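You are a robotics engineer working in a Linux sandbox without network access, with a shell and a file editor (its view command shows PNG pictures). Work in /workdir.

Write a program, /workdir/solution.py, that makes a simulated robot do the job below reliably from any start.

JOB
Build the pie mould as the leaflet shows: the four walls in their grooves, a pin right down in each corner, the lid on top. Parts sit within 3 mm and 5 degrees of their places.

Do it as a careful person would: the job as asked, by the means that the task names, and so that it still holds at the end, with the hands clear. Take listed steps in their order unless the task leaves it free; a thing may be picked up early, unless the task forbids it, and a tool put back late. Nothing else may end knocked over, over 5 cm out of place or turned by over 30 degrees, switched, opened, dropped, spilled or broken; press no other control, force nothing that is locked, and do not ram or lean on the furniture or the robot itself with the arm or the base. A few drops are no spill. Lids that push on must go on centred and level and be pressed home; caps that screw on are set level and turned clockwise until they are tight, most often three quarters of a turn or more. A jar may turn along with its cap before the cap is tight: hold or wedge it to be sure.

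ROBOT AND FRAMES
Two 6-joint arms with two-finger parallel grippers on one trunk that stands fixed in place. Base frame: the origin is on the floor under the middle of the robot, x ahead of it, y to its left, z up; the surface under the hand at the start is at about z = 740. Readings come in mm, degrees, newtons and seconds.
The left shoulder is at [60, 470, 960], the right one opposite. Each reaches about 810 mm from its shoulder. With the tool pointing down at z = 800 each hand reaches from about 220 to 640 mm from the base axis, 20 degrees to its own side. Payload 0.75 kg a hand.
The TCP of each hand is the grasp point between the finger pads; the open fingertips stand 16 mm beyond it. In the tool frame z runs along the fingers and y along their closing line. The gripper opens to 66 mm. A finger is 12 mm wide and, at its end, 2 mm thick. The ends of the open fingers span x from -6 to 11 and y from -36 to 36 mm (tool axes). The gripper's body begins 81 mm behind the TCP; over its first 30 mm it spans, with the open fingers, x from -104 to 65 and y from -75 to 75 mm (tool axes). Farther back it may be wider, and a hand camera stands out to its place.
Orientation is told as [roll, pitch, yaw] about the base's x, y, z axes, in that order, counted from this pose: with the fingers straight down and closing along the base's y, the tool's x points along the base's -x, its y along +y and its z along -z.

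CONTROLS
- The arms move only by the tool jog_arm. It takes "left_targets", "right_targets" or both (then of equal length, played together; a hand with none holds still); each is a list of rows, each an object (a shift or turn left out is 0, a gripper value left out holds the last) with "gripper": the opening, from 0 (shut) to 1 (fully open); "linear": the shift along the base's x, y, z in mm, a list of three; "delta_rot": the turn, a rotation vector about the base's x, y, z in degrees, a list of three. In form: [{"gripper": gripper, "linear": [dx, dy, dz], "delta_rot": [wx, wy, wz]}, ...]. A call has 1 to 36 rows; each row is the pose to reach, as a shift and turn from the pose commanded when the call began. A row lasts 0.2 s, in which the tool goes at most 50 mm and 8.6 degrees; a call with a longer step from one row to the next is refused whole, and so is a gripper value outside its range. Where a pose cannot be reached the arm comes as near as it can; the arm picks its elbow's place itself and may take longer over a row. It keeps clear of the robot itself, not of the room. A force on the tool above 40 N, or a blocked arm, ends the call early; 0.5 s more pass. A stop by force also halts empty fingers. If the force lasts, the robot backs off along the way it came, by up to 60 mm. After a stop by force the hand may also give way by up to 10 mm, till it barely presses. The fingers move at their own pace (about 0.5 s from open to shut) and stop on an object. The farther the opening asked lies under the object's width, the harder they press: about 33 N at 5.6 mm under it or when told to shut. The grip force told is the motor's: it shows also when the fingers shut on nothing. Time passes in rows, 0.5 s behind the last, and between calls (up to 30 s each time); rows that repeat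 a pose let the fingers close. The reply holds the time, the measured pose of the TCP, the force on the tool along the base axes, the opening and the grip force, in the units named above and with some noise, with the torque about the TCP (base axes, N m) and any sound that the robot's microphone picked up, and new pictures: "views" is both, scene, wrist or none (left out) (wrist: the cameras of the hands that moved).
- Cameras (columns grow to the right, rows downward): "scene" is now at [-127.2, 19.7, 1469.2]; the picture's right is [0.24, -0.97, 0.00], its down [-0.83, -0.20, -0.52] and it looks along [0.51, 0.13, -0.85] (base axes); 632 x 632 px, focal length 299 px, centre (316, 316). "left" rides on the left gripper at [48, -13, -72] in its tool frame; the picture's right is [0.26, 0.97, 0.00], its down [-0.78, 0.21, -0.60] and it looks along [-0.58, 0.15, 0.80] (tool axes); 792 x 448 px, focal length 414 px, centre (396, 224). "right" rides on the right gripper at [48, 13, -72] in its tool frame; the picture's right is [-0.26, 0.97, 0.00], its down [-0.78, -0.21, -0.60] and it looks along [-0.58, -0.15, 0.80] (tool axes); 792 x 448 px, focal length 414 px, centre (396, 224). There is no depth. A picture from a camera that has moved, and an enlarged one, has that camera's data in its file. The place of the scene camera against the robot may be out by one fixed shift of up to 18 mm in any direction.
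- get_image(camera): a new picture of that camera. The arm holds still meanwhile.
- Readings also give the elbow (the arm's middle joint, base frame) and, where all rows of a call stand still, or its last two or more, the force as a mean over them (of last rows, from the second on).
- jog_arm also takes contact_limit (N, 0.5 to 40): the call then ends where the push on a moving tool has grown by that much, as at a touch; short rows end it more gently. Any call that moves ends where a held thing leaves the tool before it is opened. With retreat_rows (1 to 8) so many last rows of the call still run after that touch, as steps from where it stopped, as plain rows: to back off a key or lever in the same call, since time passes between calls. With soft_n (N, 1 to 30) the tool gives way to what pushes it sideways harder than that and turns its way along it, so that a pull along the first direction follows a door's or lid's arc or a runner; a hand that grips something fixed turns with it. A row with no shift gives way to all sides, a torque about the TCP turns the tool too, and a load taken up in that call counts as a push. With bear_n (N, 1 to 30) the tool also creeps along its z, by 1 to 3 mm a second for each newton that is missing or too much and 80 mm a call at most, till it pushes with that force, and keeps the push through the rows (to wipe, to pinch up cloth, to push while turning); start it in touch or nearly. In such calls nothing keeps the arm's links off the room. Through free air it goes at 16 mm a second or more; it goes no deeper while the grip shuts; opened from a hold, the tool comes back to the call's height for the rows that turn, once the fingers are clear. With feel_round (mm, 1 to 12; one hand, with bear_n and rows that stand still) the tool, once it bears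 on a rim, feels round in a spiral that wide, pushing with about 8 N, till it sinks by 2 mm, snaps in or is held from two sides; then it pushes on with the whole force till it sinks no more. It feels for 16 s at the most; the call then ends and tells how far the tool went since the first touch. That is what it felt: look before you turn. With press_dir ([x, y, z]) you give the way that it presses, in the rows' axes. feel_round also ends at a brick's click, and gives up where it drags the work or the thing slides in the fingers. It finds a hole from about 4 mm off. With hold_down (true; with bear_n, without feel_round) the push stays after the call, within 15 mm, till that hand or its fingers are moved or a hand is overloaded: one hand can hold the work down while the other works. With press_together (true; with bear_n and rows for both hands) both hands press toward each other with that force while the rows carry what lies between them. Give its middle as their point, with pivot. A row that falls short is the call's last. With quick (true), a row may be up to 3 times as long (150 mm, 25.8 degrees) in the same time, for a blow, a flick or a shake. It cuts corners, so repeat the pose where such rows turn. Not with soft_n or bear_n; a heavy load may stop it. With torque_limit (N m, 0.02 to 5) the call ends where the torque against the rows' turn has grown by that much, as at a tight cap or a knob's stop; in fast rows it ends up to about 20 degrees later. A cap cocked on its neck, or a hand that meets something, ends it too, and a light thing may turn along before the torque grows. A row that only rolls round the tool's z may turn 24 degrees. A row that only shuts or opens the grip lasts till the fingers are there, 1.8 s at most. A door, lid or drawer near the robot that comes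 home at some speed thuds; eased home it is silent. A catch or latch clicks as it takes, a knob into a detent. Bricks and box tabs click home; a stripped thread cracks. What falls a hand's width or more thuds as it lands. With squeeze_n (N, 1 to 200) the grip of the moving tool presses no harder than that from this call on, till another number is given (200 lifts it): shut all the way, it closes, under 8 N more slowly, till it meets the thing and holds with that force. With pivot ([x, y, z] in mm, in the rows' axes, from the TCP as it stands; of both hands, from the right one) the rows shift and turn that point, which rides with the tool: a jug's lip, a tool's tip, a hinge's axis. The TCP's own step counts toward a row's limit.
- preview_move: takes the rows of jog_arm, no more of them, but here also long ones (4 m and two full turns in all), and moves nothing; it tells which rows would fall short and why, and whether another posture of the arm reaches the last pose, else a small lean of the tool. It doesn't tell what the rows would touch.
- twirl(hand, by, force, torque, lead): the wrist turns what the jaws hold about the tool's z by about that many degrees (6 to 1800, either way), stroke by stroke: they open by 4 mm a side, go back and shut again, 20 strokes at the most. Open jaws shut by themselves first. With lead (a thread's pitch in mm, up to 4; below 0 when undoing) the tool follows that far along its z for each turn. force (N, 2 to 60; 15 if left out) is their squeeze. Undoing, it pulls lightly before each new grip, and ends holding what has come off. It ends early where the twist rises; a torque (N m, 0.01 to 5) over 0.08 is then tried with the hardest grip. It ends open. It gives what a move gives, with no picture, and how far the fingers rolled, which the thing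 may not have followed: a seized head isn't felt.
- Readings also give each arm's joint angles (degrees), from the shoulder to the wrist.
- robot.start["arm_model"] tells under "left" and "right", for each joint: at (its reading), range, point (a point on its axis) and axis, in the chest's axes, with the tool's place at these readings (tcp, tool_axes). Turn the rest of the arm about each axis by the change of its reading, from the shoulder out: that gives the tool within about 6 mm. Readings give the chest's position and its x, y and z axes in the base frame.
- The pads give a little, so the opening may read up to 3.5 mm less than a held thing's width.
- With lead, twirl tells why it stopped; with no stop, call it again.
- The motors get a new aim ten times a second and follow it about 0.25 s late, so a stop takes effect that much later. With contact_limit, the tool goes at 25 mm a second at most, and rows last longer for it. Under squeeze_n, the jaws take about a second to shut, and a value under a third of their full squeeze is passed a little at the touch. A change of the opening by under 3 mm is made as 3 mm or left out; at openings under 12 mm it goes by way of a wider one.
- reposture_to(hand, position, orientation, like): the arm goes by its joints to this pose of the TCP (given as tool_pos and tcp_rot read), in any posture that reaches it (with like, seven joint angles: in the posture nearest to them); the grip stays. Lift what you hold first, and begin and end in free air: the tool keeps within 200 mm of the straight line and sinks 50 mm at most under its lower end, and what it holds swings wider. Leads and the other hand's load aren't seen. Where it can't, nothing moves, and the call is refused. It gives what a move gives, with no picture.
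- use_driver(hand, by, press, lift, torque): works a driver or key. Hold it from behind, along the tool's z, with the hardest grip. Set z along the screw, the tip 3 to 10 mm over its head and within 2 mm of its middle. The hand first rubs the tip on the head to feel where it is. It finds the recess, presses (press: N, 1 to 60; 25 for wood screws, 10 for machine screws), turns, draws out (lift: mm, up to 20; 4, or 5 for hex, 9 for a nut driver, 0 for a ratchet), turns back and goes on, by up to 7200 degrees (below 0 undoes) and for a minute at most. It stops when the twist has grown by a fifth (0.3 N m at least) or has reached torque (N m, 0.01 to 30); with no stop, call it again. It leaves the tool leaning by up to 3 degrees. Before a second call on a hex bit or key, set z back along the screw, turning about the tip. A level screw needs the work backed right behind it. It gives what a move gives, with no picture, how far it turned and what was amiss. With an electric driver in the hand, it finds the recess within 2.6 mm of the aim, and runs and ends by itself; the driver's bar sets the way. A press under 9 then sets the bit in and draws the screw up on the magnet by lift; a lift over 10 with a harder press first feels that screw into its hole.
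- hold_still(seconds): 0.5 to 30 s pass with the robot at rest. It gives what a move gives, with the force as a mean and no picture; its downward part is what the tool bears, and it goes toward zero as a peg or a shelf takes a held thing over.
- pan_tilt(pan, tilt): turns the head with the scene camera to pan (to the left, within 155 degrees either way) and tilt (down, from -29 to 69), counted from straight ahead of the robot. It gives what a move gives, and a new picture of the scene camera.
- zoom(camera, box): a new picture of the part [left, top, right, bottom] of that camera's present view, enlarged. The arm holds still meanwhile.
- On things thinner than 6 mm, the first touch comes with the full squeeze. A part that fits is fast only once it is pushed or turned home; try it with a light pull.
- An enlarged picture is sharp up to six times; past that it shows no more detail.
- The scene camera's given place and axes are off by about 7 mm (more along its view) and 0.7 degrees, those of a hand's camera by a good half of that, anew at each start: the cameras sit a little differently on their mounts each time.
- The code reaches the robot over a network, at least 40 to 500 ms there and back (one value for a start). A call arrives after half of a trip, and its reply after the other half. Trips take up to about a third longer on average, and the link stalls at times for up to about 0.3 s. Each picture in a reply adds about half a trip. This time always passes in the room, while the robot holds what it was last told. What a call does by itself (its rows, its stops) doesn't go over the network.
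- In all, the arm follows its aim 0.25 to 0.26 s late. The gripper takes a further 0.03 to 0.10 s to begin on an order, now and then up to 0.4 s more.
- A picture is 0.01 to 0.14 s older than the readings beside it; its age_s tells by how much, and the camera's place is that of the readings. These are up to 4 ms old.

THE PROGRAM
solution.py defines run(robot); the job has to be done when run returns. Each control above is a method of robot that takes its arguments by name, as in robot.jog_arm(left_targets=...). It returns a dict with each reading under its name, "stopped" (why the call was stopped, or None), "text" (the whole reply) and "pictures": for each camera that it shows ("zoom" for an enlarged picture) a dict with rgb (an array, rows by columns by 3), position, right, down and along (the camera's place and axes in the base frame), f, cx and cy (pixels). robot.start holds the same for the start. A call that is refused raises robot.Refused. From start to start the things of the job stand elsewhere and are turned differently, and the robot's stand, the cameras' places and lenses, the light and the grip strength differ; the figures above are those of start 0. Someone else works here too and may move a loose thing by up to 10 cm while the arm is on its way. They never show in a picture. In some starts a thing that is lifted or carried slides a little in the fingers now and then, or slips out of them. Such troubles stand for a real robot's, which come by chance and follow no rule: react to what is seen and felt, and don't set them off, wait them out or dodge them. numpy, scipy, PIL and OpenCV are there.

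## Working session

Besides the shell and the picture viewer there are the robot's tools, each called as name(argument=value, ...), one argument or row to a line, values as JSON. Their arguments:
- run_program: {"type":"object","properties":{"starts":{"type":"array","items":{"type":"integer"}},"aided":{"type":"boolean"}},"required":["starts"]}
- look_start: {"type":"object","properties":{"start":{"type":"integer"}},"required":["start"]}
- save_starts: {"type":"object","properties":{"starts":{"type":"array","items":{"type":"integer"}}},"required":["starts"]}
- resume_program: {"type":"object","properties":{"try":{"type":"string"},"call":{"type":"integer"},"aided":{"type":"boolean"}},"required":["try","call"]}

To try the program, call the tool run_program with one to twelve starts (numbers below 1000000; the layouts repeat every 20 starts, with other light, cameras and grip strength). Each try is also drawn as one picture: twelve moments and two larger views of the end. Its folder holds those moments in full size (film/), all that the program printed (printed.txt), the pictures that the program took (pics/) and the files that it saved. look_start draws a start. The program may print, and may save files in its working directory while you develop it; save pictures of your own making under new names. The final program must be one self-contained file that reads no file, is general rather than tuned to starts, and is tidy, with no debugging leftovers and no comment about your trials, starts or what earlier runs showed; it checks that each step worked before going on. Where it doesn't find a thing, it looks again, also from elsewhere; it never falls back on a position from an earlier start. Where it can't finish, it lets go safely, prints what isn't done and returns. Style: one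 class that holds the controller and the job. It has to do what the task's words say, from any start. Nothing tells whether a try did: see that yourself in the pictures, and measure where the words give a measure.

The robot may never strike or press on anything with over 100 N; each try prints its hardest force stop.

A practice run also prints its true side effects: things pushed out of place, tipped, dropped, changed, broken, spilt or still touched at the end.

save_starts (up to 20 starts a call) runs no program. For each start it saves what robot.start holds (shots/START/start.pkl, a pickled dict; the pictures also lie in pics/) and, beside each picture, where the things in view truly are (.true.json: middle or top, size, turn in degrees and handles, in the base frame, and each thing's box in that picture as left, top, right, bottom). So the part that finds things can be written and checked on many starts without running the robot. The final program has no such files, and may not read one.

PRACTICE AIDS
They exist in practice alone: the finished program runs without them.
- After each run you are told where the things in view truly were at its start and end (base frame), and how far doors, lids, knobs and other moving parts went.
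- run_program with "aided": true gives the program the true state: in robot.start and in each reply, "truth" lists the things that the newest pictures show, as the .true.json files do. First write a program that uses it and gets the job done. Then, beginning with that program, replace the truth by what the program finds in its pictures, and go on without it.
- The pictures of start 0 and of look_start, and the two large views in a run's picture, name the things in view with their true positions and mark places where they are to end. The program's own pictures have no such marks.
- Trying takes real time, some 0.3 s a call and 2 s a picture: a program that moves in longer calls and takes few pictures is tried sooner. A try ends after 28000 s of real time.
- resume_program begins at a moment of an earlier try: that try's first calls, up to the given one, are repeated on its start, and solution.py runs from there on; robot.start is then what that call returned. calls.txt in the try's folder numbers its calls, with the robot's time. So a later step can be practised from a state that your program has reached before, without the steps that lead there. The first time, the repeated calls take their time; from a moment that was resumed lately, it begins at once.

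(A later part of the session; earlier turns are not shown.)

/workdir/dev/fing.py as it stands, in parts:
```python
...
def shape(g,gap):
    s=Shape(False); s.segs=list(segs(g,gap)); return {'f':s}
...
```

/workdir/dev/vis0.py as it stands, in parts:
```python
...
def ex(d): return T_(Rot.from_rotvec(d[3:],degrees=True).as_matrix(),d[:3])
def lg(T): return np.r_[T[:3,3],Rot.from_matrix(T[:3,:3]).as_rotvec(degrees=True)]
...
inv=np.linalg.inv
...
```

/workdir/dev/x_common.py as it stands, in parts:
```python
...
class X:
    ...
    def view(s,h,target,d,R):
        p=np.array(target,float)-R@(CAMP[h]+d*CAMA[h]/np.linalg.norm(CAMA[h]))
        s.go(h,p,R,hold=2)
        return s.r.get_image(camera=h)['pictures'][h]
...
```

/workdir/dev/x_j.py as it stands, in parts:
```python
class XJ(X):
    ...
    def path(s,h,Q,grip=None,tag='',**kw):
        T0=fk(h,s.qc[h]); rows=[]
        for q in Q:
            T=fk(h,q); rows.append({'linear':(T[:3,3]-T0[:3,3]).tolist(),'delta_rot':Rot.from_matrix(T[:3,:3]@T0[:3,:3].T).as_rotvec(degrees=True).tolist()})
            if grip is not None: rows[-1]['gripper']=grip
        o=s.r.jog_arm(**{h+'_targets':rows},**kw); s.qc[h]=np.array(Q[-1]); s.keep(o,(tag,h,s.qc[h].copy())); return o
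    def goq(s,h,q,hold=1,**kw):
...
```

```bash
cd /workdir/dev; cat > chk.py <<'EOF'
import pickle
from vis0 import *
np.set_printoptions(suppress=True,linewidth=200,precision=2)
XN={'left':ex([48.3,-12.75,-71.2,-31.177,-23.949,72.444]),'right':ex([48.24,12.79,-71.6,-25.679,-33.342,100.795])}
out=pickle.load(open('an3.pkl','rb'))
for h in XN:
    d=[e for D in out.values() for e in D if e['h']==h and e['tag']=='pose']
    for e in d[:14]:
        E=inv(e['T'])@e['Tc']@inv(XN[h]); print(h,lg(E),'g in tool',-e['T'][2,:3],'base',e['T'][:3,:3]@E[:3,3])
EOF
python chk.py; python - <<'EOF'
import pickle
L=pickle.load(open('/workdir/runs/006_start11/log.pkl','rb'))
print(L[0][1]['text']); print(L[10][1]['text']); print(L[10][1].keys())
EOF
cat /workdir/runs/007_start4/pics/005_left.json; head -20 /workdir/runs/007_start4/calls.txt | cut -c1-200
```

```text
left [-0.91 -0.4  -0.53  0.05 -0.14  0.06] g in tool [-0.45  0.01  0.89] base [-0.41  1.05  0.07]
left [ 0.72  0.19 -0.41  0.09  0.07  0.03] g in tool [0.08 0.03 1.  ] base [0.04 0.78 0.34]
left [-0.12  0.55 -0.02 -0.04  0.04  0.03] g in tool [0.11 0.01 0.99] base [0.1  0.56 0.03]
left [-0.99 -0.   -0.38  0.   -0.12 -0.03] g in tool [-0.49 -0.    0.87] base [ 0.43  0.96 -0.15]
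left [0.63 0.64 0.21 0.02 0.07 0.07] g in tool [-0.02  0.02  1.  ] base [ 0.03  0.9  -0.21]
left [-1.18 -0.33 -0.48  0.03 -0.08 -0.01] g in tool [-0.28 -0.1   0.96] base [0.19 1.3  0.1 ]
left [ 0.24  0.33 -0.36 -0.06  0.07  0.04] g in tool [0.03 0.31 0.95] base [0.05 0.49 0.24]
left [-0.27  0.52 -0.09  0.01  0.06  0.01] g in tool [-0.42  0.02  0.91] base [ 0.55  0.22 -0.04]
left [ 0.47  0.36 -0.19 -0.    0.06  0.08] g in tool [-0.15  0.03  0.99] base [0.09 0.56 0.24]
left [ 0.58  0.3  -0.05  0.03  0.06  0.04] g in tool [-0.26  0.03  0.97] base [-0.01  0.63  0.19]
left [ 0.33  0.26 -0.02  0.1   0.1   0.05] g in tool [-0.09  0.11  0.99] base [0.19 0.38 0.02]
left [-1.17 -0.48 -1.04 -0.02 -0.17  0.07] g in tool [-0.65  0.01  0.76] base [-0.31  1.6   0.04]
left [ 0.6   0.18 -0.07  0.04  0.13  0.08] g in tool [-0.08  0.04  1.  ] base [0.13 0.61 0.11]
left [ 0.57 -0.21  0.    0.11  0.12  0.01] g in tool [-0.06  0.06  1.  ] base [-0.08  0.6   0.04]
right [-0.27  0.27 -0.21  0.11 -0.09  0.13] g in tool [-0.34 -0.21  0.92] base [-0.22 -0.34  0.16]
right [ 0.45 -0.4  -0.32 -0.03 -0.08  0.07] g in tool [ 0.11 -0.02  0.99] base [-0.11 -0.62  0.26]
right [ 0.24 -0.49 -0.28 -0.11 -0.06  0.03] g in tool [ 0.21 -0.    0.98] base [ 0.06 -0.57  0.22]
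right [ 0.4  -0.72 -0.34 -0.1  -0.06  0.12] g in tool [0.25 0.   0.97] base [-0.2  -0.83  0.23]
right [-0.56  0.25 -0.35  0.02 -0.05  0.16] g in tool [-0.52 -0.12  0.85] base [-0.46 -0.54  0.03]
right [-0.59 -0.22 -0.68 -0.09  0.1   0.08] g in tool [-0.67  0.01  0.74] base [ 0.2  -0.89  0.11]
right [-0.2  -0.17 -0.17 -0.12  0.08  0.07] g in tool [-0.24  0.02  0.97] base [ 0.2  -0.2   0.12]
right [ 0.18 -0.3  -0.04 -0.09 -0.06  0.03] g in tool [ 0.15 -0.02  0.99] base [ 0.15 -0.32  0.01]
right [-0.05 -0.42 -0.07 -0.11  0.03  0.  ] g in tool [-0.39 -0.    0.92] base [ 0.16 -0.39  0.05]
right [ 0.53 -0.31 -0.32 -0.05 -0.07  0.11] g in tool [ 0.05 -0.02  1.  ] base [-0.06 -0.63  0.28]
right [ 0.22  0.18 -0.46  0.01 -0.11  0.08] g in tool [-0.01 -0.04  1.  ] base [-0.04 -0.27  0.47]
right [ 0.09 -0.65 -0.55 -0.11 -0.06  0.03] g in tool [ 0.13 -0.64  0.76] base [ 0.12 -0.85 -0.01]
right [ 0.19  0.07 -0.53  0.03 -0.11 -0.  ] g in tool [ 0.03 -0.25  0.97] base [ 0.12 -0.18  0.53]
right [ 0.65 -0.09 -0.1  -0.01 -0.12  0.02] g in tool [ 0.05 -0.04  1.  ] base [ 0.36 -0.55  0.06]
clock: 2.4
left_tool_pos: [493.3, 101.6, 889.2]
left_tcp_rot: [-1.7, -29.1, -89.3]
left_ft_force: [-9.7, 5.3, 1.5]
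left_wrist_torque: [0.12, 0.1, 0.03]
left_finger_gap: 66.1
left_grasp_force: 0.1
left_joint angles: [31.8, 37.9, 0.0, 70.9, 29.5, 59.7, -70.6]
left_elbow: [255.8, 347.9, 1159.9]
right_tool_pos: [327.9, -130.6, 992.2]
right_tcp_rot: [-1.0, 0.7, 0.3]
right_ft_force: [0.6, 0.0, 0.1]
right_wrist_torque: [0.02, 0.03, 0.03]
right_finger_gap: 66.1
right_grasp_force: 0.1
right_joint angles: [51.7, 16.0, 0.0, 81.7, 0.0, 83.6, 51.4]
right_elbow: [146.9, -359.9, 1232.1]
chest position: [-0.1, 0.1, 960.2]
chest axes: [[1.0, 0.0, 0.0], [0.0, 1.0, 0.0], [0.0, 0.0, 1.0]]
head pan, tilt: [-1.4, 41.1]
clock: 15.6
left_tool_pos: [495.2, 101.2, 889.4]
left_tcp_rot: [-1.4, -29.2, -89.4]
left_ft_force: [-4.9, 2.9, 1.1]
left_mean force: [-5.52, 2.57, 0.82]
left_wrist_torque: [-0.03, 0.05, 0.09]
left_finger_gap: 66.1
left_grasp_force: 0.1
left_joint angles: [31.7, 38.1, 0.0, 70.5, 29.5, 59.7, -70.7]
left_elbow: [256.8, 348.1, 1159.0]
right_tool_pos: [327.9, -130.4, 992.3]
right_tcp_rot: [-1.0, 0.7, 0.3]
right_ft_force: [-0.9, -0.5, -0.7]
right_mean force: [0.05, -0.38, 0.08]
right_wrist_torque: [0.0, 0.02, 0.08]
right_finger_gap: 66.1
right_grasp_force: 0.1
right_joint angles: [51.8, 16.0, 0.0, 81.7, -0.1, 83.6, 51.4]
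right_elbow: [146.9, -359.9, 1232.1]
left joints allow a turn about the tool's z of: [100.0, -240.0]
chest position: [-0.1, 0.1, 960.2]
chest axes: [[1.0, 0.0, 0.0], [0.0, 1.0, 0.0], [0.0, 0.0, 1.0]]
head pan, tilt: [-1.4, 41.1]
dict_keys(['stopped', 'text', 'clock', 'left_tool_pos', 'left_tcp_rot', 'left_ft_force', 'left_mean force', 'left_wrist_torque', 'left_finger_gap', 'left_grasp_force', 'left_joint angles', 'left_elbow', 'right_tool_pos', 'right_tcp_rot', 'right_ft_force', 'right_mean force', 'right_wrist_torque', 'right_finger_gap', 'right_grasp_force', 'right_joint angles', 'right_elbow', "left joints allow a turn about the tool's z of", 'chest position', 'chest axes', 'head pan, tilt'])
{"position": [441.3, 389.1, 1016.7], "right": [-0.2571, 0.9649, 0.0534], "down": [0.9013, 0.2195, 0.3732], "along": [0.3485, 0.1441, -0.9262], "f": 414.0, "cx": 396.0, "cy": 224.0, "age_s": 0.043}1 2.9 s jog_arm
2 5.4 s jog_arm
3 7.2 s jog_arm
4 7.4 s get_image
5 9.4 s jog_arm
6 9.6 s get_image
7 11.7 s jog_arm
8 11.9 s get_image
9 13.9 s jog_arm
10 14.1 s get_image
11 16.3 s jog_arm
12 16.6 s get_image
13 18.6 s jog_arm
14 18.8 s get_image
15 21.0 s jog_arm
16 22.6 s jog_arm
17 22.8 s get_image
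18 24.9 s jog_arm
19 25.1 s get_image
20 27.1 s jog_arm
```

```bash
mkdir -p /workdir/dev/src; cd /workdir/dev/src; cat > a_geo.py <<'EOF'
"""Builds the pie mould: long walls, short walls, a pin in each corner, the lid.

Places are reckoned in the kit's frame (mm, degrees; origin on the board under the middle of
the mould's base, z up, y along the long grooves). One Kalman filter holds where the robot
stands, the errors of its joints and cameras, and the pose of every part; it is fed by fitting
the edges of simple models to the pictures. Grasps and routes are planned against the same
models, and every move is made in joint space with the joints' sag and friction allowed for.
"""
import functools
import itertools
from types import SimpleNamespace as Record

import cv2
import numpy as np
from scipy.spatial import ConvexHull
from scipy.spatial.transform import Rotation

inv = np.linalg.inv
norm = np.linalg.norm
RAD = np.pi / 180


# ---------------------------------------------------------------- rigid poses

def pose(shift=(0, 0, 0), turn=(0, 0, 0)):
    """4 x 4 pose from a shift and a rotation vector."""
    T = np.eye(4)
    T[:3, :3] = cv2.Rodrigues(np.array(turn, float) * RAD)[0]
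    T[:3, 3] = shift
    return T


def spin(axis, angle):
    return pose(turn=np.eye(3)[axis] * angle)


def turn_of(T):
    return Rotation.from_matrix(T[:3, :3]).as_rotvec(degrees=True)


def carry(T, points):
    return np.asarray(points) @ T[:3, :3].T + T[:3, 3]


def blend(A, B, share):
    """The pose that share of the straight way from A to B."""
    step = inv(A) @ B
    return A @ pose(step[:3, 3] * share, turn_of(step) * share)


def twists(points, axes):
    """Motion (shift at the origin, turn) for one degree about each of these lines."""
    return np.r_[np.cross(points, axes).T, np.transpose(axes)] * RAD


# ---------------------------------------------------------------- the arms

HANDS = {'left': -1, 'right': 1}
OTHER = {'left': 'right', 'right': 'left'}
UPPER_ARM, FOREARM, WRIST_TO_TCP = np.array([59.55, 0, 300]), 300.0, 199.7
LOWEST = np.array([-168, -100, 19, -168, 7, -168])
HIGHEST = np.array([168, 69, 170, 168, 121, 168])
FRICTION = np.array([0.3, 0.8, 0.5, 0.25, 0.25, 0.25])     # half the dead band, degrees
SOFTNESS = np.array([0, 0.14, 0.14, 0, 0, 0])              # sag, degrees per N m
OPEN = 66.0
TOOL_DOWN = spin(1, 180)
PAD = np.array([4.0, 0, 10])                               # middle of the grip, tool frame
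MOUNTS = {'left': pose((48.3, -12.75, -71.2), (-31.177, -23.949, 72.444)),
          'right': pose((48.24, 12.79, -71.6), (-25.679, -33.342, 100.795))}


def links(hand, q):
    """Frames at the six joints and at the TCP, relative to the shoulder."""
    side = HANDS[hand]
    waist = spin(2, side * q[0])
    shoulder = waist @ spin(1, q[1])
    elbow = shoulder @ pose(UPPER_ARM, (0, q[2], 0))
    roll = elbow @ pose((0, 0, FOREARM), (0, 0, side * q[3]))
    pitch = roll @ spin(1, q[4])
    twist = pitch @ spin(2, side * q[5])
    return np.array([waist, shoulder, elbow, roll, pitch, twist,
                     twist @ pose((0, 0, WRIST_TO_TCP))])


def joint_lines(hand, frames):
    """A point on each joint's axis, and that axis."""
    signs = np.array([HANDS[hand], 1, 1, HANDS[hand], 1, HANDS[hand]])
    return frames[:6, :3, 3], frames[range(6), :3, [2, 1, 1, 2, 1, 2]] * signs[:, None]


def joints_for(hand, T, bend=1):
    """Joint angles for a TCP pose relative to the shoulder; a straight arm if it is too far."""
    side = HANDS[hand]
    wrist = T[:3, 3] - T[:3, 2] * WRIST_TO_TCP
    upper, crank = norm(UPPER_ARM), np.arctan2(UPPER_ARM[0], UPPER_ARM[2])
    span = np.clip(norm(wrist), 20, upper + FOREARM - 1e-6)
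    heading = np.arctan2(wrist[1], wrist[0]) / RAD
    shoulder = (np.arctan2(norm(wrist[:2]), wrist[2]) - crank
                - np.arccos((upper ** 2 + span ** 2 - FOREARM ** 2) / (2 * upper * span))) / RAD
    elbow = (np.arccos((span ** 2 - upper ** 2 - FOREARM ** 2) / (2 * upper * FOREARM))
             + crank) / RAD
    M = (spin(2, heading) @ spin(1, shoulder + elbow)).T[:3, :3] @ T[:3, :3]
    return np.array([side * heading, shoulder, elbow,
                     side * np.arctan2(bend * M[1, 2], bend * M[0, 2]) / RAD,
                     bend * np.arccos(np.clip(M[2, 2], -1, 1)) / RAD,
                     side * np.arctan2(bend * M[2, 1], -bend * M[2, 0]) / RAD])


def sag(hand, q):
    """How far the joints hang from their command under the arm's own weight."""
    frames = links(hand, q)
    points, axes = joint_lines(hand, frames)
    weights = [(points[2] / 2, 8, 1), ((points[2] + points[3]) / 2, 7, 2),
               (points[3] + 90 * frames[6, :3, 2], 9, 5)]
    torque = sum((np.cross(at - points, (0, 0, -newtons)) * axes).sum(1) * (np.arange(6) <= last)
                 for at, newtons, last in weights)
    return SOFTNESS * torque / 1000


def strain(q):
    """Cost of a posture: grows near the joints' stops, a straight elbow or a straight wrist."""
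    if (q < LOWEST).any() or (q > HIGHEST).any():
        return np.inf
    room = np.minimum(q - LOWEST, HIGHEST - q) / (20, 5, 25, 30, 25, 15)
    return float((np.maximum(1 - room, 0) ** 2) @ (2, 3, 6, 2, 4, 1))


def tool_axes(heading, tilt, roll):
    """A tool that points down, tilted up toward the heading, and rolled about itself."""
    return spin(2, heading) @ spin(1, -tilt) @ TOOL_DOWN @ spin(2, roll)


# ---------------------------------------------------------------- models of things

def loop(outline):
    return np.stack([outline, np.roll(outline, -1, 0)], 1)


def circle(y, z, radius, count=20):
    angle = np.arange(count) * 2 * np.pi / count
    return np.c_[radius * np.cos(angle), y + radius * np.sin(angle), np.full(count, z)]


def loft(near, far):
    """A convex piece between two outlines."""
    near, far = np.array(near, float), np.array(far, float)
    return Record(corners=np.r_[near, far], tubes=[],
                  edges=np.r_[loop(near), loop(far), np.stack([near, far], 1)])


def prism(outline, sweep):
    return loft(outline, np.add(outline, sweep))


def rectangle(xs, ys, z):
    return [(xs[0], ys[0], z), (xs[1], ys[0], z), (xs[1], ys[1], z), (xs[0], ys[1], z)]


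def box(xs, ys, zs):
    return loft(rectangle(xs, ys, zs[0]), rectangle(xs, ys, zs[1]))


def tube(y, radius, zs, rings):
    """An upright cylinder; rings are the (height, radius) of its visible circles."""
    return Record(corners=np.r_[circle(y, zs[0], radius, 12), circle(y, zs[1], radius, 12)],
                  tubes=[(y, radius, zs)],
                  edges=np.reshape([loop(circle(y, z, r * 1.008)) for z, r in rings], (-1, 2, 3)))


def model(pieces, grow=-0.15, probes=True):
    """Edges for the cameras, and bounding planes and probe points for clearances."""
    planes = [np.unique(ConvexHull(p.corners).equations.round(6), axis=0) for p in pieces]
    most = max(map(len, planes))
    planes = np.array([np.resize(p, (most, 4)) for p in planes]) - (0, 0, 0, grow)
    corners = np.concatenate([p.corners for p in pieces])
    lines = np.concatenate([np.stack(np.split(p.corners, 2), 1)[::3] if p.tubes else p.edges
                            for p in pieces])
    points = [np.linspace(a, b, 2 + int(norm(b - a) / max(8, 3 * grow))) for a, b in lines]
    centre = (corners.min(0) + corners.max(0)) / 2
    return Record(edges=np.concatenate([p.edges for p in pieces]), planes=planes, grow=grow,
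                  tubes=[t for p in pieces for t in p.tubes], corners=corners, centre=centre,
                  points=np.unique(np.concatenate(points).round(1), axis=0) if probes else None,
                  radius=norm(corners - centre, axis=1).max() + grow)


RACKS = [(-105, 235), (-165, 235), (-45, 295), (-45, 173)]


def kit_model():
    """The board with the mould's base, its grooves, the wall racks and the pin block."""
    plate = box((-53.2, 53.2), (-103.35, 103.35), (0, 2.9))
    plate.edges = plate.edges[4:8]
    pieces = [plate, box((-200.7, 138), (-344.8, 344.8), (-9.2, 0)),
              box((-177.3, -153.1), (-325.8, -150.1), (0, 30.3))]
    rail = [(1.8, 4), (5.8, 4), (5.8, 14), (3.8, 14), (1.8, 11)]
    for a, b in itertools.product((-1, 1), repeat=2):
        pieces += [prism([(40 * a + b * u, -76, z) for u, z in rail], (0, 152, 0)),
                   prism([(-27, 90 * a + b * u, z) for u, z in rail], (54, 0, 0)),
                   prism([(40 * a - 5, b * (94.3 + u), z) for u, z in rail], (10, 0, 0))]
    for (x, y), b in itertools.product(RACKS, (-1, 1)):
        pieces.append(box((x + 3.9 * b, x + 10 * b), (y - 25, y + 25), (0, 14)))
    return model(pieces, probes=False)


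def wall_pieces(half, knuckle_zs, chamfer):
    end = half - 6.2
    outline = [(-end, 0), (end, 0), (end, 72 - chamfer), (end - chamfer, 72),
               (chamfer - end, 72), (-end, 72 - chamfer)]
    rings = [(knuckle_zs[0], 5.5), (knuckle_zs[1], 5.5), (knuckle_zs[1], 4.1)]
    return [prism([(-1.55, y, z) for y, z in outline], (3.1, 0, 0)),
            tube(-half, 5.5, knuckle_zs, rings), tube(half, 5.5, knuckle_zs, rings)]


def lid_pieces():
    half = [(42.7, 74.2), (23.9, 92.8), (-23.9, 92.8), (-42.7, 74.2)]
    plug = box((-30, 30), (-80, 80), (0, 8))
    plug.edges = plug.edges[:0]
    return [prism([(s * x, s * y, 8) for s in (1, -1) for x, y in half], (0, 0, 9)), plug,
            tube(0, 7.6, (17, 28.3), [(17, 7.6)]),
            tube(0, 13.7, (28.3, 40.5), [(28.3, 13.7), (40.5, 13.7)])]


PIECES = {'long': wall_pieces(90, (0, 36), 2), 'short': wall_pieces(40, (36.5, 72), 0.01),
          'pin': [tube(0, 2, (0, 65), [(0.5, 1.9)]), tube(0, 6.4, (65, 80), [(65, 6.4), (80, 6.4)])],
          'lid': lid_pieces()}
MODELS = {kind: model(pieces) for kind, pieces in PIECES.items()}
KIT = kit_model()
ROOM = model([box((-1200, 1200), (-1200, 1200), (-200, -12)),          # the table
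              box((240, 1200), (-1200, 1200), (-12, 600))],            # the leaflet and beyond
             probes=False)
COLUMN = model([tube(0, 85, (-220, 45), [])], probes=False)
UPPER = model([box((-30, 30), (-35, 35), (0, 320)), box((0, 85), (-35, 35), (275, 325))], 5)
FORE = model([box((-25, 25), (-30, 30), (0, 325))], 5)


@functools.lru_cache(None)
def palm_model(hand):
    """The gripper's body: rail, motor, wrist, bracket and camera."""
    y = MOUNTS[hand][1, 3]
    return model([box((-30, 25), (-75, 75), (-111, -81)), box((-32, 32), (-35, 35), (-200, -111)),
                  box((-104, -30), (-23, 23), (-140, -84)),
                  box((34, 65), (y - 16, y + 16), (-105, -62))], 4)


@functools.lru_cache(None)
def finger_model(gap):
    pieces = []
    for side in (-1, 1):
        tip, waist, root = [rectangle(xs, side * (gap / 2 + np.array(ys)), z) for xs, ys, z in (
            ((-1.1, 8.9), (0.2, 2), 16), ((-15.1, 17), (4, 19), -24), ((-28, 33), (4, 28), -50))]
        pieces += [loft(tip, waist), loft(waist, root), prism(root, (0, 0, -31))]
    return model(pieces, 0.5)


def fingertip_outline():
    """The edges that the open fingers show to their own camera."""
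    edges = []
    for side in (-1, 1):
        x_near, x_far, y = 8.92, -1.06, OPEN / 2 + 0.23
        edges += [np.array(line) * (1, side, 1) for line in (
            [(x_near, y, 16), (x_far, y, 16)], [(x_far, y, 16), (-15, y + 3.76, -24)],
            [(x_near, y + 1.78, 16), (14, y + 12.46, -9)])]
    return Record(edges=np.array(edges), tubes=[])


FINGERTIPS = fingertip_outline()

# name: kind, where the kit keeps it, where it belongs; in the leaflet's order
PARTS = {'far long wall': ('long', pose((*RACKS[0], 0)), pose((40, 0, 4))),
         'near long wall': ('long', pose((*RACKS[1], 0)), pose((-40, 0, 4))),
         'right short wall': ('short', pose((*RACKS[3], 0)), pose((0, -90, 4), (0, 0, 90))),
         'left short wall': ('short', pose((*RACKS[2], 0)), pose((0, 90, 4), (0, 0, 90))),
         'far left pin': ('pin', pose((-165.5, -170, 0)), pose((40, 90, 11))),
         'near left pin': ('pin', pose((-165.5, -215.2, 0)), pose((-40, 90, 11))),
         'far right pin': ('pin', pose((-165.5, -260.3, 0)), pose((40, -90, 11))),
         'near right pin': ('pin', pose((-165.5, -305.5, 0)), pose((-40, -90, 11))),
         'lid': ('lid', pose((-70, -235, 0)), pose((0, 0, 68)))}


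def clearance(a, pose_a, b, pose_b):
    """A lower bound for the distance between two models; below zero where they overlap."""
    M = inv(pose_b) @ pose_a
    coarse = (b.planes @ np.append(carry(M, a.centre), 1)).max(1) - a.radius
    if coarse.min() > 40:
        return coarse.min()
    least = np.inf
    for probe, planes, T in ((a, b.planes[coarse <= 40], M), (b, a.planes, inv(M))):
        if probe.points is not None:
            depth = planes[..., :3] @ carry(T, probe.points).T + planes[..., 3:]
            least = min(least, depth.max(1).min() - probe.grow)
    return least


def hidden(shape, eye, points):
    """Which points the model hides from the eye (all in the model's frame)."""
    rays = points - eye
    share = np.clip(rays @ (shape.centre - eye) / (rays * rays).sum(1), 0, 1)
    near = norm(eye + share[:, None] * rays - shape.centre, axis=1) < shape.radius
    height = shape.planes @ np.append(eye, 1)
    outside = height.max(1) > 0
    if near.any() and outside.any():
        slope = shape.planes[outside, :, :3] @ rays[near].T
        crossing = -height[outside, :, None] / np.where(slope == 0, 1e-12, slope)
        enter = np.where(slope < 0, crossing, 0).max(1)
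        leave = np.where(slope >= 0, crossing, 1).min(1)
        near[near] = (np.maximum(enter, 0) < np.minimum(leave, 1)).any(0)
        return near
    return np.zeros(len(points), bool)


def outline(shape, eye):
    """The model's edges, with the sides of its cylinders as the eye sees them."""
    lines = [shape.edges]
    for y, radius, zs in shape.tubes:
        toward = np.arctan2(eye[1] - y, eye[0])
        aside = np.arccos(min(1, radius / np.hypot(eye[0], eye[1] - y)))
        lines += [[[(radius * np.cos(a), y + radius * np.sin(a), z) for z in zs]]
                  for a in (toward - aside, toward + aside)]
    return np.concatenate(lines)


# ---------------------------------------------------------------- edges in pictures

BINS, BORDER = 12, 128


def make_view(camera, picture):
    tones = cv2.GaussianBlur(2 * np.sqrt(picture['rgb'].astype(np.float32) + 12), (0, 0), 0.8)
    return Record(camera=camera, f=picture['f'], centre=np.array([picture['cx'], picture['cy']]),
                  size=np.array(tones.shape[1::-1]), maps=None,
                  gx=cv2.Scharr(tones, -1, 1, 0) / 32, gy=cv2.Scharr(tones, -1, 0, 1) / 32)


def pixels(view, points):
    return view.centre + view.f * points[..., :2] / np.maximum(points[..., 2:], 1)


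def image_normals(view, points, directions):
    along = pixels(view, points + 0.05 * directions) - pixels(view, points)
    return along[:, ::-1] * (-1, 1) / (norm(along, axis=1)[:, None] + 1e-12)


def spread_along(view, lines, step, margin):
    """Points, step pixels apart, on those stretches of the lines (camera frame) in view."""
    low, high = view.centre + margin, view.size - view.centre + margin
    sides = np.array([(view.f, 0, low[0]), (-view.f, 0, high[0]),
                      (0, view.f, low[1]), (0, -view.f, high[1])])
    a, b = lines[:, 0] @ sides.T, lines[:, 1] @ sides.T
    cut = a / np.where(a == b, 1e-12, a - b)
    first = np.where(a < 0, np.where(b < 0, 2, cut), 0).max(1)
    last = np.where(b < 0, cut, 1).min(1)
    run = lines[:, 1] - lines[:, 0]
    length = norm(pixels(view, lines[:, 0] + last[:, None] * run)
                  - pixels(view, lines[:, 0] + first[:, None] * run), axis=1)
    count = np.where(last > first, length / step + np.arange(len(lines)) * 0.618 % 1, 0).astype(int)
    line = np.repeat(np.arange(len(lines)), count)
    rank = np.arange(len(line)) - (np.cumsum(count) - count)[line]
    share = first[line] + (rank + 0.5) / count[line] * (last - first)[line]
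    return lines[line, 0] + share[:, None] * run[line], run[line] / norm(run[line], axis=1)[:, None]


def edge_peaks(view, spots, normals, reach=12):
    """Offsets and strengths of the like-directed edges along each spot's normal."""
    tangents = normals[:, ::-1] * (1, -1)
    offsets = np.arange(-reach, reach + 1)
    gx = gy = 0
    for aside in (-1.5, 0, 1.5):
        at = ((spots + aside * tangents - 0.5)[:, None]
              + offsets[:, None] * normals[:, None]).astype(np.float32)
        gx = gx + cv2.remap(view.gx, at, None, cv2.INTER_LINEAR) / 3
        gy = gy + cv2.remap(view.gy, at, None, cv2.INTER_LINEAR) / 3
    across, along = [norm(gx * d[:, 0, None, None] + gy * d[:, 1, None, None], axis=2)
                     for d in (normals, tangents)]
    before, here, after = across[:, :-2], across[:, 1:-1], across[:, 2:]
    peak = (here > before) & (here >= after)
    power = np.maximum(here - 2 * along[:, 1:-1], 0) ** 2
    fine = 0.5 * (before - after) / np.minimum(before - 2 * here + after, -1e-6)
    return offsets[1:-1] + peak * fine, peak * power / (power + 0.25)


def edge_maps(view):
    """Half-size maps, one for each direction, of how much edge there is beyond the clutter."""
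    if view.maps is None:
        xx, xy, yy = [(a * b).sum(2) for a, b in
                      ((view.gx, view.gx), (view.gx, view.gy), (view.gy, view.gy))]
        maps = []
        for angle in np.arange(BINS) * np.pi / BINS:
            c, s = float(np.cos(angle)), float(np.sin(angle))
            across = np.abs(c * c * xx + 2 * c * s * xy + s * s * yy)
            power = np.maximum(np.sqrt(across) - 2 * np.sqrt(np.abs(xx + yy - across)), 0) ** 2
            half = cv2.resize(power / (power + 0.5), view.size // 2, interpolation=cv2.INTER_AREA)
            maps.append(cv2.GaussianBlur(half, (0, 0), 0.75)
                        - 0.7 * cv2.GaussianBlur(half, (0, 0), 3.75))
        view.maps = np.pad(maps, ((0, 0), (BORDER, BORDER), (BORDER, BORDER)))
    return view.maps


def best_shift(view, spots, normals, radius):
    """The shift, within the radius, that lays the spots best on edges, and its merit."""
    r = int(radius // 2)
    windows = np.lib.stride_tricks.sliding_window_view(edge_maps(view), (2 * r + 1,) * 2, (1, 2))
    bins = np.round(np.arctan2(normals[:, 1], normals[:, 0]) * BINS / np.pi).astype(int) % BINS
    cell = np.clip(spots // 2, r - BORDER, view.size // 2 + BORDER - r - 1).astype(int) + BORDER - r
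    merit = windows[bins, cell[:, 1], cell[:, 0]].sum(0)
    row, column = np.unravel_index(merit.argmax(), merit.shape)
    return merit.max(), 2.0 * np.array([column - r, row - r])
EOF
```

```text
(no output)
```

```bash
cd /workdir/dev/src; cat > b_est.py <<'EOF'


# ---------------------------------------------------------------- grasps and viewpoints

STILL = np.eye(4)
HEADINGS = {'long': (-90, 90), 'short': (-90, 90),
            'pin': range(0, 360, 15), 'lid': range(0, 360, 15)}
GRIP_SPOTS = {'long': [((0, y, 60), (y / 28) ** 2) for y in range(-60, 61, 10)],
              'short': [((0, y, 61), (y / 16) ** 2) for y in range(-21, 22, 7)],
              'pin': [((0, 0, 74), 0), ((0, 0, 48), 3)], 'lid': [((0, 0, 33), 0)]}
GRIP_WIDTH = {'long': 3, 'short': 3, 'pin': 13, 'lid': 27}
RISE = {'long': 10, 'short': 10, 'pin': 65, 'lid': 8}      # from its seat till a part is free
DRIFT = np.array([0.6, 0.6, 0.6, 0.16, 0.16, 0.16])        # what the arm model leaves unexplained


def raised(T, height):
    return pose((0, 0, height)) @ T


@functools.lru_cache(None)
def grasps(kind):
    """Tool poses in the part's frame. Those of one family differ only by the part's symmetry."""
    found = []
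    others = model(PIECES[kind][1:]) if kind in ('long', 'short') else None
    for (spot, cost), tilt, roll, heading in itertools.product(
            GRIP_SPOTS[kind], range(0, 66, 5), (0, 180), HEADINGS[kind]):
        T = pose(spot) @ tool_axes(heading, tilt, roll) @ pose(-PAD)
        if kind == 'pin' and spot[2] < 65:
            others = model(PIECES[kind][1:])
        if others is None or clearance(finger_model(3), T, others, STILL) > 1:
            family = (spot[1] * heading, spot[2], tilt, roll, heading % 180 * (kind == 'lid'))
            found.append(Record(T=T, cost=cost + (tilt / 35) ** 2, family=family))
    return found


def viewpoint(hand, target, distance, heading, tilt):
    """The tool pose from which its camera sees the target between the fingertips."""
    axes = tool_axes(heading, tilt, 0)
    return pose(target - carry(axes @ MOUNTS[hand], (0, -0.1 * distance, distance))) @ axes


def cheapest(options, surcharge):
    """The (cost, ...) option that is cheapest with its surcharge, which is slow to reckon."""
    best, least = None, np.inf
    for option in sorted(options, key=lambda option: option[0]):
        if option[0] >= least:
            break
        total = option[0] + surcharge(*option[1:])
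        if total < least:
            best, least = option[1:], total
    return best


class MouldBuilder:
    """The estimate of the scene, the control of the arms and the job."""

    def __init__(self, robot):
        self.robot = robot
        self.random = np.random.default_rng(0)
        self.lenses = {camera: make_view(camera, picture)
                       for camera, picture in robot.start['pictures'].items()}
        # Each frame is parent @ before @ (six numbers of the state) @ after.
        self.tree = {'stand': ('kit', STILL, pose((-500, 0, -752))),
                     'scene camera': ('stand', STILL, STILL)}
        spreads = {'stand': (100, 100, 3, 0.1, 0.1, 6), 'scene camera': (10, 10, 12, 0.7, 0.7, 0.7)}
        for hand, side in HANDS.items():
            for name, parent, before, spread in (
                    (' base', 'stand', pose((60, -470 * side, 960)), (4, 4, 4, 0.1, 0.1, 0.1)),
                    (' joints', hand + ' base', STILL, (0.8, 0.8, 0.8, 2, 2, 2.5)),
                    ('', hand + ' joints', STILL, DRIFT),
                    (' camera', hand, MOUNTS[hand], (3, 3, 7, 0.3, 0.3, 0.3))):
                self.tree[hand + name], spreads[hand + name] = (parent, before, STILL), spread
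        for part, (_, home, _) in PARTS.items():
            self.tree[part], spreads[part] = ('kit', home, STILL), (1, 1, 0.2, 0.7, 0.7, 0.7)
        self.block = {name: slice(6 * i, 6 * i + 6) for i, name in enumerate(self.tree)}
        self.x = np.zeros(6 * len(self.tree))
        self.P = np.diag(np.concatenate([spreads[name] for name in self.tree]) ** 2.0)
        self.q, self.gap, self.aim = {}, {}, {}
        self.lead = {hand: np.array([-FRICTION, FRICTION]) for hand in HANDS}
        self.read(robot.start)

    # ------------------------------------------------------------ the estimate

    def frame(self, name, x=None):
        """The pose of a frame of the tree in the kit's frame."""
        if name == 'kit':
            return STILL
        parent, before, after = self.tree[name]
        own = (self.x if x is None else x)[self.block[name]]
        if name.endswith(' joints'):
            hand = name.split()[0]
            return self.frame(parent, x) @ links(hand, self.q[hand] + own)[-1]
        return self.frame(parent, x) @ before @ pose(own[:3], own[3:]) @ after

    def motion(self, name, x):
        """How a frame moves for each number of the state."""
        J = np.zeros((6, len(x)))
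        while name != 'kit':
            parent, before, _ = self.tree[name]
            own, columns = x[self.block[name]], J[:, self.block[name]]
            T = self.frame(parent, x) @ before
            if name.endswith(' joints'):
                hand = name.split()[0]
                columns[:] = twists(*joint_lines(hand, T @ links(hand, self.q[hand] + own)))
            else:
                columns[:3, :3] = T[:3, :3]
                T = T @ pose(own[:3], own[3:])
                columns[:, 3:] = twists(T[:3, 3], T[:3, :3].T)
            name = parent
        return J

    def doubt(self, name, spread, keep=1.0):
        """Keeps that share of what is known of a frame's own numbers, and adds a spread."""
        block = self.block[name]
        self.x[block] *= keep
        self.P[block] *= keep
        self.P[:, block] *= keep
        self.P[block, block] += np.diag(np.square(spread))

    def attach(self, part, parent, spread, T=None):
        """Lets a part rest on the kit or ride with a hand; the spread is about its middle or grip."""
        local = inv(self.frame(parent)) @ (self.frame(part) if T is None else T)
        before = pose(PAD) if parent in HANDS else pose(local[:3, 3])
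        self.tree[part] = (parent, before, inv(before) @ local)
        self.doubt(part, spread, keep=0)

    def holder(self, part):
        parent = self.tree[part][0]
        return parent if parent in HANDS else None

    def read(self, reply):
        """Takes over the joint angles (from the TCP, which reads more finely) and the openings."""
        for hand, side in HANDS.items():
            T = pose(np.subtract(reply[hand + '_tool_pos'], (60, -470 * side, 960)))
            T[:3, :3] = Rotation.from_euler('xyz', reply[hand + '_tcp_rot'], degrees=True).as_matrix()
            q = joints_for(hand, T @ TOOL_DOWN, 1 if reply[hand + '_joint angles'][5] >= 0 else -1)
            keep = np.exp(-norm(q - self.q.get(hand, q)) / 80)
            self.doubt(hand, DRIFT * np.sqrt(1 - keep ** 2), keep)
            self.q[hand], self.gap[hand] = q, reply[hand + '_finger_gap']

    def tool_at(self, hand, q):
        """Where the tool truly is at these joint readings."""
        drift = self.x[self.block[hand]]
        return (self.frame(hand + ' base') @ links(hand, q + self.x[self.block[hand + ' joints']])[-1]
                @ pose(drift[:3], drift[3:]))

    def solve(self, hand, T):
        """The joint readings at which the tool truly is at T."""
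        drift = self.x[self.block[hand]]
        local = inv(self.frame(hand + ' base')) @ T @ inv(pose(drift[:3], drift[3:]))
        return joints_for(hand, local) - self.x[self.block[hand + ' joints']]

    def arm_bodies(self, hand, q=None, gap=None):
        """Fingers, palm, forearm and upper arm, each as (model, pose)."""
        q = self.q[hand] if q is None else q
        gap = self.gap[hand] if gap is None else gap
        frames = self.frame(hand + ' base') @ links(hand, q + self.x[self.block[hand + ' joints']])
        tool = self.tool_at(hand, q)
        return [(finger_model(max(round(gap), 0)), tool), (palm_model(hand), tool),
                (FORE, frames[2]), (UPPER, frames[1])]

    def shape(self, name):
        return KIT if name == 'kit' else FINGERTIPS if name in HANDS else MODELS[PARTS[name][0]]

    # ------------------------------------------------------------ seeing

    def take(self, camera, point=None, scale=0.45):
        """A picture; enlarged round the point to about so many mm a pixel, if one is given."""
        lens = self.lenses[camera]
        if point is not None:
            local = carry(inv(self.frame(camera + ' camera')), point)
            zoom = min(6, local[2] / lens.f / scale)
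            if zoom > 1.2:
                half = lens.size / 2 / zoom
                middle = np.clip(pixels(lens, local), half, lens.size - half)
                corners = np.r_[middle - half, middle + half].round().astype(int).tolist()
                return make_view(camera, self.robot.zoom(camera=camera, box=corners)['pictures']['zoom'])
        return make_view(camera, self.robot.get_image(camera=camera)['pictures'][camera])

    def samples(self, view, names, x, step=5, margin=-3):
        """Points on the visible edges of the named frames' models."""
        camera = self.frame(view.camera + ' camera', x)
        blockers = [(self.shape(name), self.frame(name, x)) for name in ('kit', *PARTS)]
        blockers += self.arm_bodies('left') + self.arm_bodies('right')
        owners, points, directions = [], [], []
        for i, name in enumerate(names):
            M = inv(camera) @ self.frame(name, x)
            lines = carry(M, outline(self.shape(name), inv(M)[:3, 3]))
            spots, along = spread_along(view, lines, step, margin)
            owners.append(np.full(len(spots), i))
            points.append(spots)
            directions.append(along)
        owners, points, directions = map(np.concatenate, (owners, points, directions))
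        seen = np.ones(len(points), bool)
        for shape, T in blockers if view.camera not in names else ():
            M = inv(T) @ camera
            seen[seen] = ~hidden(shape, M[:3, 3], carry(M, points[seen]))
        return Record(view=view, names=names, x=x, owners=owners[seen], points=points[seen],
                      directions=directions[seen], spots=pixels(view, points[seen]),
                      normals=image_normals(view, points[seen], directions[seen]))

    def moved(self, sample, x):
        """The sample's spots and normals at another state."""
        points, directions = sample.points.copy(), sample.directions.copy()
        camera = sample.view.camera + ' camera'
        old, new = self.frame(camera, sample.x), inv(self.frame(camera, x))
        for i, name in enumerate(sample.names):
            M, own = new @ self.frame(name, x) @ inv(self.frame(name, sample.x)) @ old, sample.owners == i
            points[own], directions[own] = carry(M, points[own]), directions[own] @ M[:3, :3].T
        return pixels(sample.view, points), image_normals(sample.view, points, directions)

    def slopes(self, sample, x):
        """How far each spot moves along its normal for each number of the state."""
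        camera = sample.view.camera + ' camera'
        T, depth = self.frame(camera, sample.x), sample.points[:, 2:]
        inward = (sample.normals * sample.points[:, :2]).sum(1, keepdims=True) / depth
        pull = (np.c_[sample.normals, -inward] * sample.view.f / depth) @ T[:3, :3].T
        lever = np.c_[pull, np.cross(carry(T, sample.points), pull)]
        J = -lever @ self.motion(camera, x)
        for i, name in enumerate(sample.names):
            J[sample.owners == i] += lever[sample.owners == i] @ self.motion(name, x)
        return J

    def posterior(self, x, J, offsets, weights):
        """State and covariance, given offsets measured from where the spots lie at x."""
        live = np.flatnonzero(np.abs(J).max(0) > 1e-9)
        J, P = J[:, live], self.P[np.ix_(live, live)]
        information = J.T @ (J * weights[:, None])
        gain = self.P[:, live] @ inv(np.eye(len(live)) + information @ P)
        return (self.x + gain @ (J.T @ (weights * (offsets + J @ (x - self.x)[live]))),
                self.P - gain @ information @ self.P[live])

    def guesses(self, view, names, most):
        """States, drawn from the estimate's spread, at which the models lie well on the view."""
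        sample = self.samples(view, names, self.x, step=7, margin=20)
        if len(sample.spots) < 15:
            return []
        draws = 1.2 * self.random.standard_normal((most, len(self.x))) @ np.linalg.cholesky(
            self.P + 1e-8 * np.eye(len(self.x))).T
        trial = np.array([self.moved(sample, self.x + draw)[0] - sample.spots for draw in draws[:20]])
        shifts = trial.mean(1)
        narrow, wide = np.sqrt(np.abs(np.linalg.eigvalsh(shifts.T @ shifts / len(shifts))))
        warp = (trial - shifts[:, None]).std()
        if wide + warp < 1.5:
            return []
        radius = np.clip(2.5 * narrow + 2, 4, 56)
        left_over = max(0, 1 - radius / (2.5 * wide))
        found = []
        for draw in draws[:int(20 + 6 * (warp + left_over * wide / 3) ** 2)]:
            spots, normals = self.moved(sample, self.x + draw)
            back = (sample.spots - spots).mean(0) * (1 - left_over)
            merit, shift = best_shift(view, spots + back, normals, radius)
            found.append((merit, self.x + draw, spots + back + shift))
        states, taken = [], []
        for _, x, wanted in sorted(found, key=lambda guess: -guess[0]):
            if all(norm(wanted - other, axis=1).mean() > 2 for other in taken):
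                for _ in range(2):
                    offsets = ((wanted - self.moved(sample, x)[0]) * sample.normals).sum(1)
                    x = self.posterior(x, self.slopes(sample, x), offsets, np.full(len(offsets), 0.1))[0]
                states.append(x)
                taken.append(wanted)
            if len(states) == 5:
                break
        return states

    def refine(self, views, names, x):
        """Draws the models' edges onto those in the views, starting at the state x."""
        for blurs in ((3, 2.5, 2, 1.5, 1.2, 1), (1.3, 1, 1)):
            samples = [s for s in (self.samples(view, names, x) for view in views) if len(s.spots)]
            if not samples:
                return Record(merit=-np.inf, quality=0, count=0)
            J = np.concatenate([self.slopes(sample, x) for sample in samples])
            peaks, strengths = map(np.concatenate, zip(*(
                edge_peaks(s.view, s.spots, s.normals) for s in samples)))
            rough = np.concatenate([0.12 * s.view.f / s.points[:, 2] for s in samples])
            origin = x
            for blur in np.repeat(blurs, 2):
                variance = blur ** 2 + rough ** 2
                miss = peaks - (J @ (x - origin))[:, None]
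                shares = strengths * np.exp(-miss ** 2 / (2 * variance[:, None]))
                support = shares.sum(1) + 1e-9
                x, P = self.posterior(origin, J, (shares * peaks).sum(1) / support,
                                      support / (support + 0.15) / (3 * variance))
        scores = np.log1p(support / 0.15)
        surprise = (x - self.x) @ np.linalg.solve(self.P + 1e-8 * np.eye(len(x)), x - self.x)
        return Record(x=x, P=(P + P.T) / 2, quality=scores.mean(), count=len(scores),
                      merit=(scores - 0.6).sum() - 0.7 * surprise)

    def fit(self, views, names, need=0.9, most=400):
        """Updates the estimate from the views, if the named models are there to be seen."""
        starts = [self.x] + [x for view in views for x in self.guesses(view, names, most)]
        best = max((self.refine(views, names, x) for x in starts), key=lambda result: result.merit)
        good = best.quality > need and best.count >= 20 and best.merit > 0
        if good:
            self.x, self.P = best.x, best.P
        return good

    def landmarks(self, without=None):
        """The kit and the parts that lie at well-known places on it."""
        return ['kit'] + [part for part in PARTS if part != without and not self.holder(part)
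                          and np.trace(self.P[self.block[part], self.block[part]][:3, :3]) < 9]

    def look(self, part):
        """Pictures from the cameras that see the part, each fitted to the things round it."""
        middle = carry(self.frame(part), self.shape(part).centre)
        if self.holder(part):
            middle[2] -= 25
        views = []
        for camera, lens in self.lenses.items():
            seen = self.samples(lens, [part], self.x, step=2)
            length = 2 * seen.points[:, 2].sum() / lens.f
            if camera == 'scene' or length > 50:
                views.append(self.take(camera, middle))
                self.fit(views[-1:], self.landmarks(without=part))
        return views

    def find_kit(self):
        """Finds the kit with the head camera, which then stays as it is."""
        for pan, widen in ((0, 0), (25, 40), (-25, 40), (0, 80)):
            reply = self.robot.pan_tilt(pan=pan, tilt=50)
            picture = reply['pictures']['scene']
            u, _, v = np.linalg.svd(np.c_[picture['right'], picture['down'], picture['along']])
            given = pose(picture['position'])
            given[:3, :3] = u @ v
            self.tree['scene camera'] = ('stand', given, STILL)
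            self.doubt('stand', (widen, widen, 0, 0, 0, widen / 2))
            for view in (make_view('scene', picture),):
                if (self.fit([view], ['kit', *PARTS], need=0.7, most=2500)
                        and self.fit([self.take('scene', (-40, 0, 0), 1.2)], ['kit', *PARTS])):
                    return
        raise LookupError('the kit is not to be seen')
EOF
cat > c_move.py <<'EOF'

    # ------------------------------------------------------------ moving

    def take_command(self, hand):
        """Sets the arm's command, which the rows count from, to where the arm is."""
        aim = self.q[hand] - sag(hand, self.q[hand])
        T = pose((60, -470 * HANDS[hand], 960)) @ links(hand, aim)[-1]
        angles = Rotation.from_matrix((T @ TOOL_DOWN)[:3, :3]).as_euler('xyz', degrees=True)
        self.read(self.robot.reposture_to(hand=hand, position=T[:3, 3].tolist(),
                                          orientation=angles.tolist(),
                                          like=np.insert(aim, 2, 0).tolist()))
        self.aim[hand] = aim

    def send(self, hand, aims, gap=None):
        """Plays joint commands, one a row."""
        steps, last = [], self.aim[hand]
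        for aim in aims:
            count = 1 + int(self.distance(hand, last, aim) / 43)
            steps += list(np.linspace(last, aim, count + 1)[1:])
            last = aim
        for chunk in np.array_split(steps, 1 + (len(steps) - 1) // 36):
            origin = links(hand, self.aim[hand])[-1]
            rows = [{'linear': (T[:3, 3] - origin[:3, 3]).tolist(),
                     'delta_rot': turn_of(T @ inv(origin)).tolist(),
                     **({} if gap is None else {'gripper': gap / OPEN})}
                    for T in (links(hand, aim)[-1] for aim in chunk)]
            reply = self.robot.jog_arm(**{hand + '_targets': rows})
            self.aim[hand] = chunk[-1]
            self.read(reply)
            if reply['stopped']:
                self.take_command(hand)
                raise RuntimeError(f'the {hand} arm was stopped: {reply["stopped"]}')

    @staticmethod
    def distance(hand, q_from, q_to):
        """The length of a step in mm, with a degree of turn counted as several."""
        step = inv(links(hand, q_from)[-1]) @ links(hand, q_to)[-1]
        return max(norm(step[:3, 3]), 5.2 * norm(turn_of(step)), 4 * np.abs(q_to - q_from).max())

    def drive(self, hand, path, free=True):
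        """Follows joint readings, one a row, leading each joint by its friction; then rests.

        How far a move through free air falls short or long corrects those leads.
        """
        lead, aims = self.lead[hand], []
        for last, q in zip([self.q[hand], *path], path):
            push = np.clip((q - last) / 0.01, -1, 1)
            rest = q - sag(hand, q) + lead.mean(0)
            aims.append(rest + push * (lead[1] - lead[0]) / 2)
        self.send(hand, aims + [aims[-1]] * 2 + [rest])
        if free:
            miss = np.clip(path[-1] - self.q[hand], -0.5, 0.5)
            lead += miss * (0.4 * np.abs(push) + 0.15 * np.outer((-1, 1), push))

    def rest(self, hand, gap=None, rows=1):
        """Takes the load off the joints where they are, and moves the fingers if asked."""
        self.send(hand, [self.q[hand] - sag(hand, self.q[hand]) + self.lead[hand].mean(0)] * rows, gap)

    def grip(self, hand, gap):
        if abs(gap - self.gap[hand]) > 1.5:
            self.rest(hand, gap, rows=5)

    def slide(self, hand, T, speed=5.0, free=True):
        """Moves the tool in a straight line, at so many mm a row and slower at the end."""
        start = self.frame(hand)
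        length = max(norm(T[:3, 3] - start[:3, 3]), 3 * norm(turn_of(inv(start) @ T)), 1e-3)
        left = [length]
        while left[-1] > 0:
            left.append(max(0, left[-1] - min(speed, 0.7 + 0.3 * left[-1])))
        path = [self.solve(hand, blend(start, T, 1 - rest / length)) for rest in left[1:]]
        if any((q < LOWEST - 4).any() or (q > HIGHEST + 4).any() for q in path):
            raise RuntimeError(f'the {hand} arm does not reach')
        self.drive(hand, path, free)

    def settle(self, hand, T, point=PAD, tolerance=0.6):
        """Brings a point that rides with the tool to where it is with the tool at T."""
        for _ in range(4):
            if norm(carry(self.frame(hand), point) - carry(T, point)) < tolerance:
                return
            self.slide(hand, T)

    def obstacles(self, hand, without=None, other_arm=True):
        things = [(ROOM, STILL), (KIT, STILL)]
        things += [(self.shape(part), self.frame(part)) for part in PARTS
                   if part != without and self.holder(part) != hand]
        things += [(COLUMN, self.frame(side + ' base')) for side in HANDS]
        return things + (self.arm_bodies(OTHER[hand]) if other_arm else [])

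    def room(self, hand, q, obstacles):
        """The clearance of the arm, and of what it holds, at these joint readings."""
        bodies = self.arm_bodies(hand, q)[:3]
        to_there = bodies[0][1] @ inv(self.frame(hand))
        bodies += [(self.shape(part), to_there @ self.frame(part))
                   for part in PARTS if self.holder(part) == hand]
        return min(clearance(*body, *thing) for body in bodies for thing in obstacles)

    def route(self, hand, goal):
        """Joint readings, one a row, along a clear way to the goal; slow where it is tight."""
        obstacles, ends = self.obstacles(hand), (self.q[hand], goal)
        places = [self.tool_at(hand, q) for q in ends]
        rooms = [self.room(hand, q, obstacles) for q in ends]

        def via(end, up, back):
            toward = self.frame(hand + ' base')[:2, 3] - places[end][:2, 3]
            T = pose((*(toward * back / norm(toward)), up)) @ places[end]
            return self.solve(hand, T) if up else ends[end]

        @functools.lru_cache(None)
        def leg(first, second):
            a, b = via(*first), via(*second)
            if any(stop[1] and strain(q) == np.inf for stop, q in ((first, a), (second, b))):
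                return None
            coarse = np.linspace(a, b, 6)
            length = sum(self.distance(hand, *pair) for pair in zip(coarse, coarse[1:]))
            found = []
            for q in np.linspace(a, b, 2 + int(length / 16)):
                room, at = self.room(hand, q, obstacles), self.tool_at(hand, q)[:3, 3]
                if room < min(22, *(near - 3 + 0.3 * max(0, norm(at - place[:3, 3]) - 30)
                                    for near, place in zip(rooms, places))):
                    return None
                found.append((q, np.clip(0.7 * room, 7, 36)))
            return found

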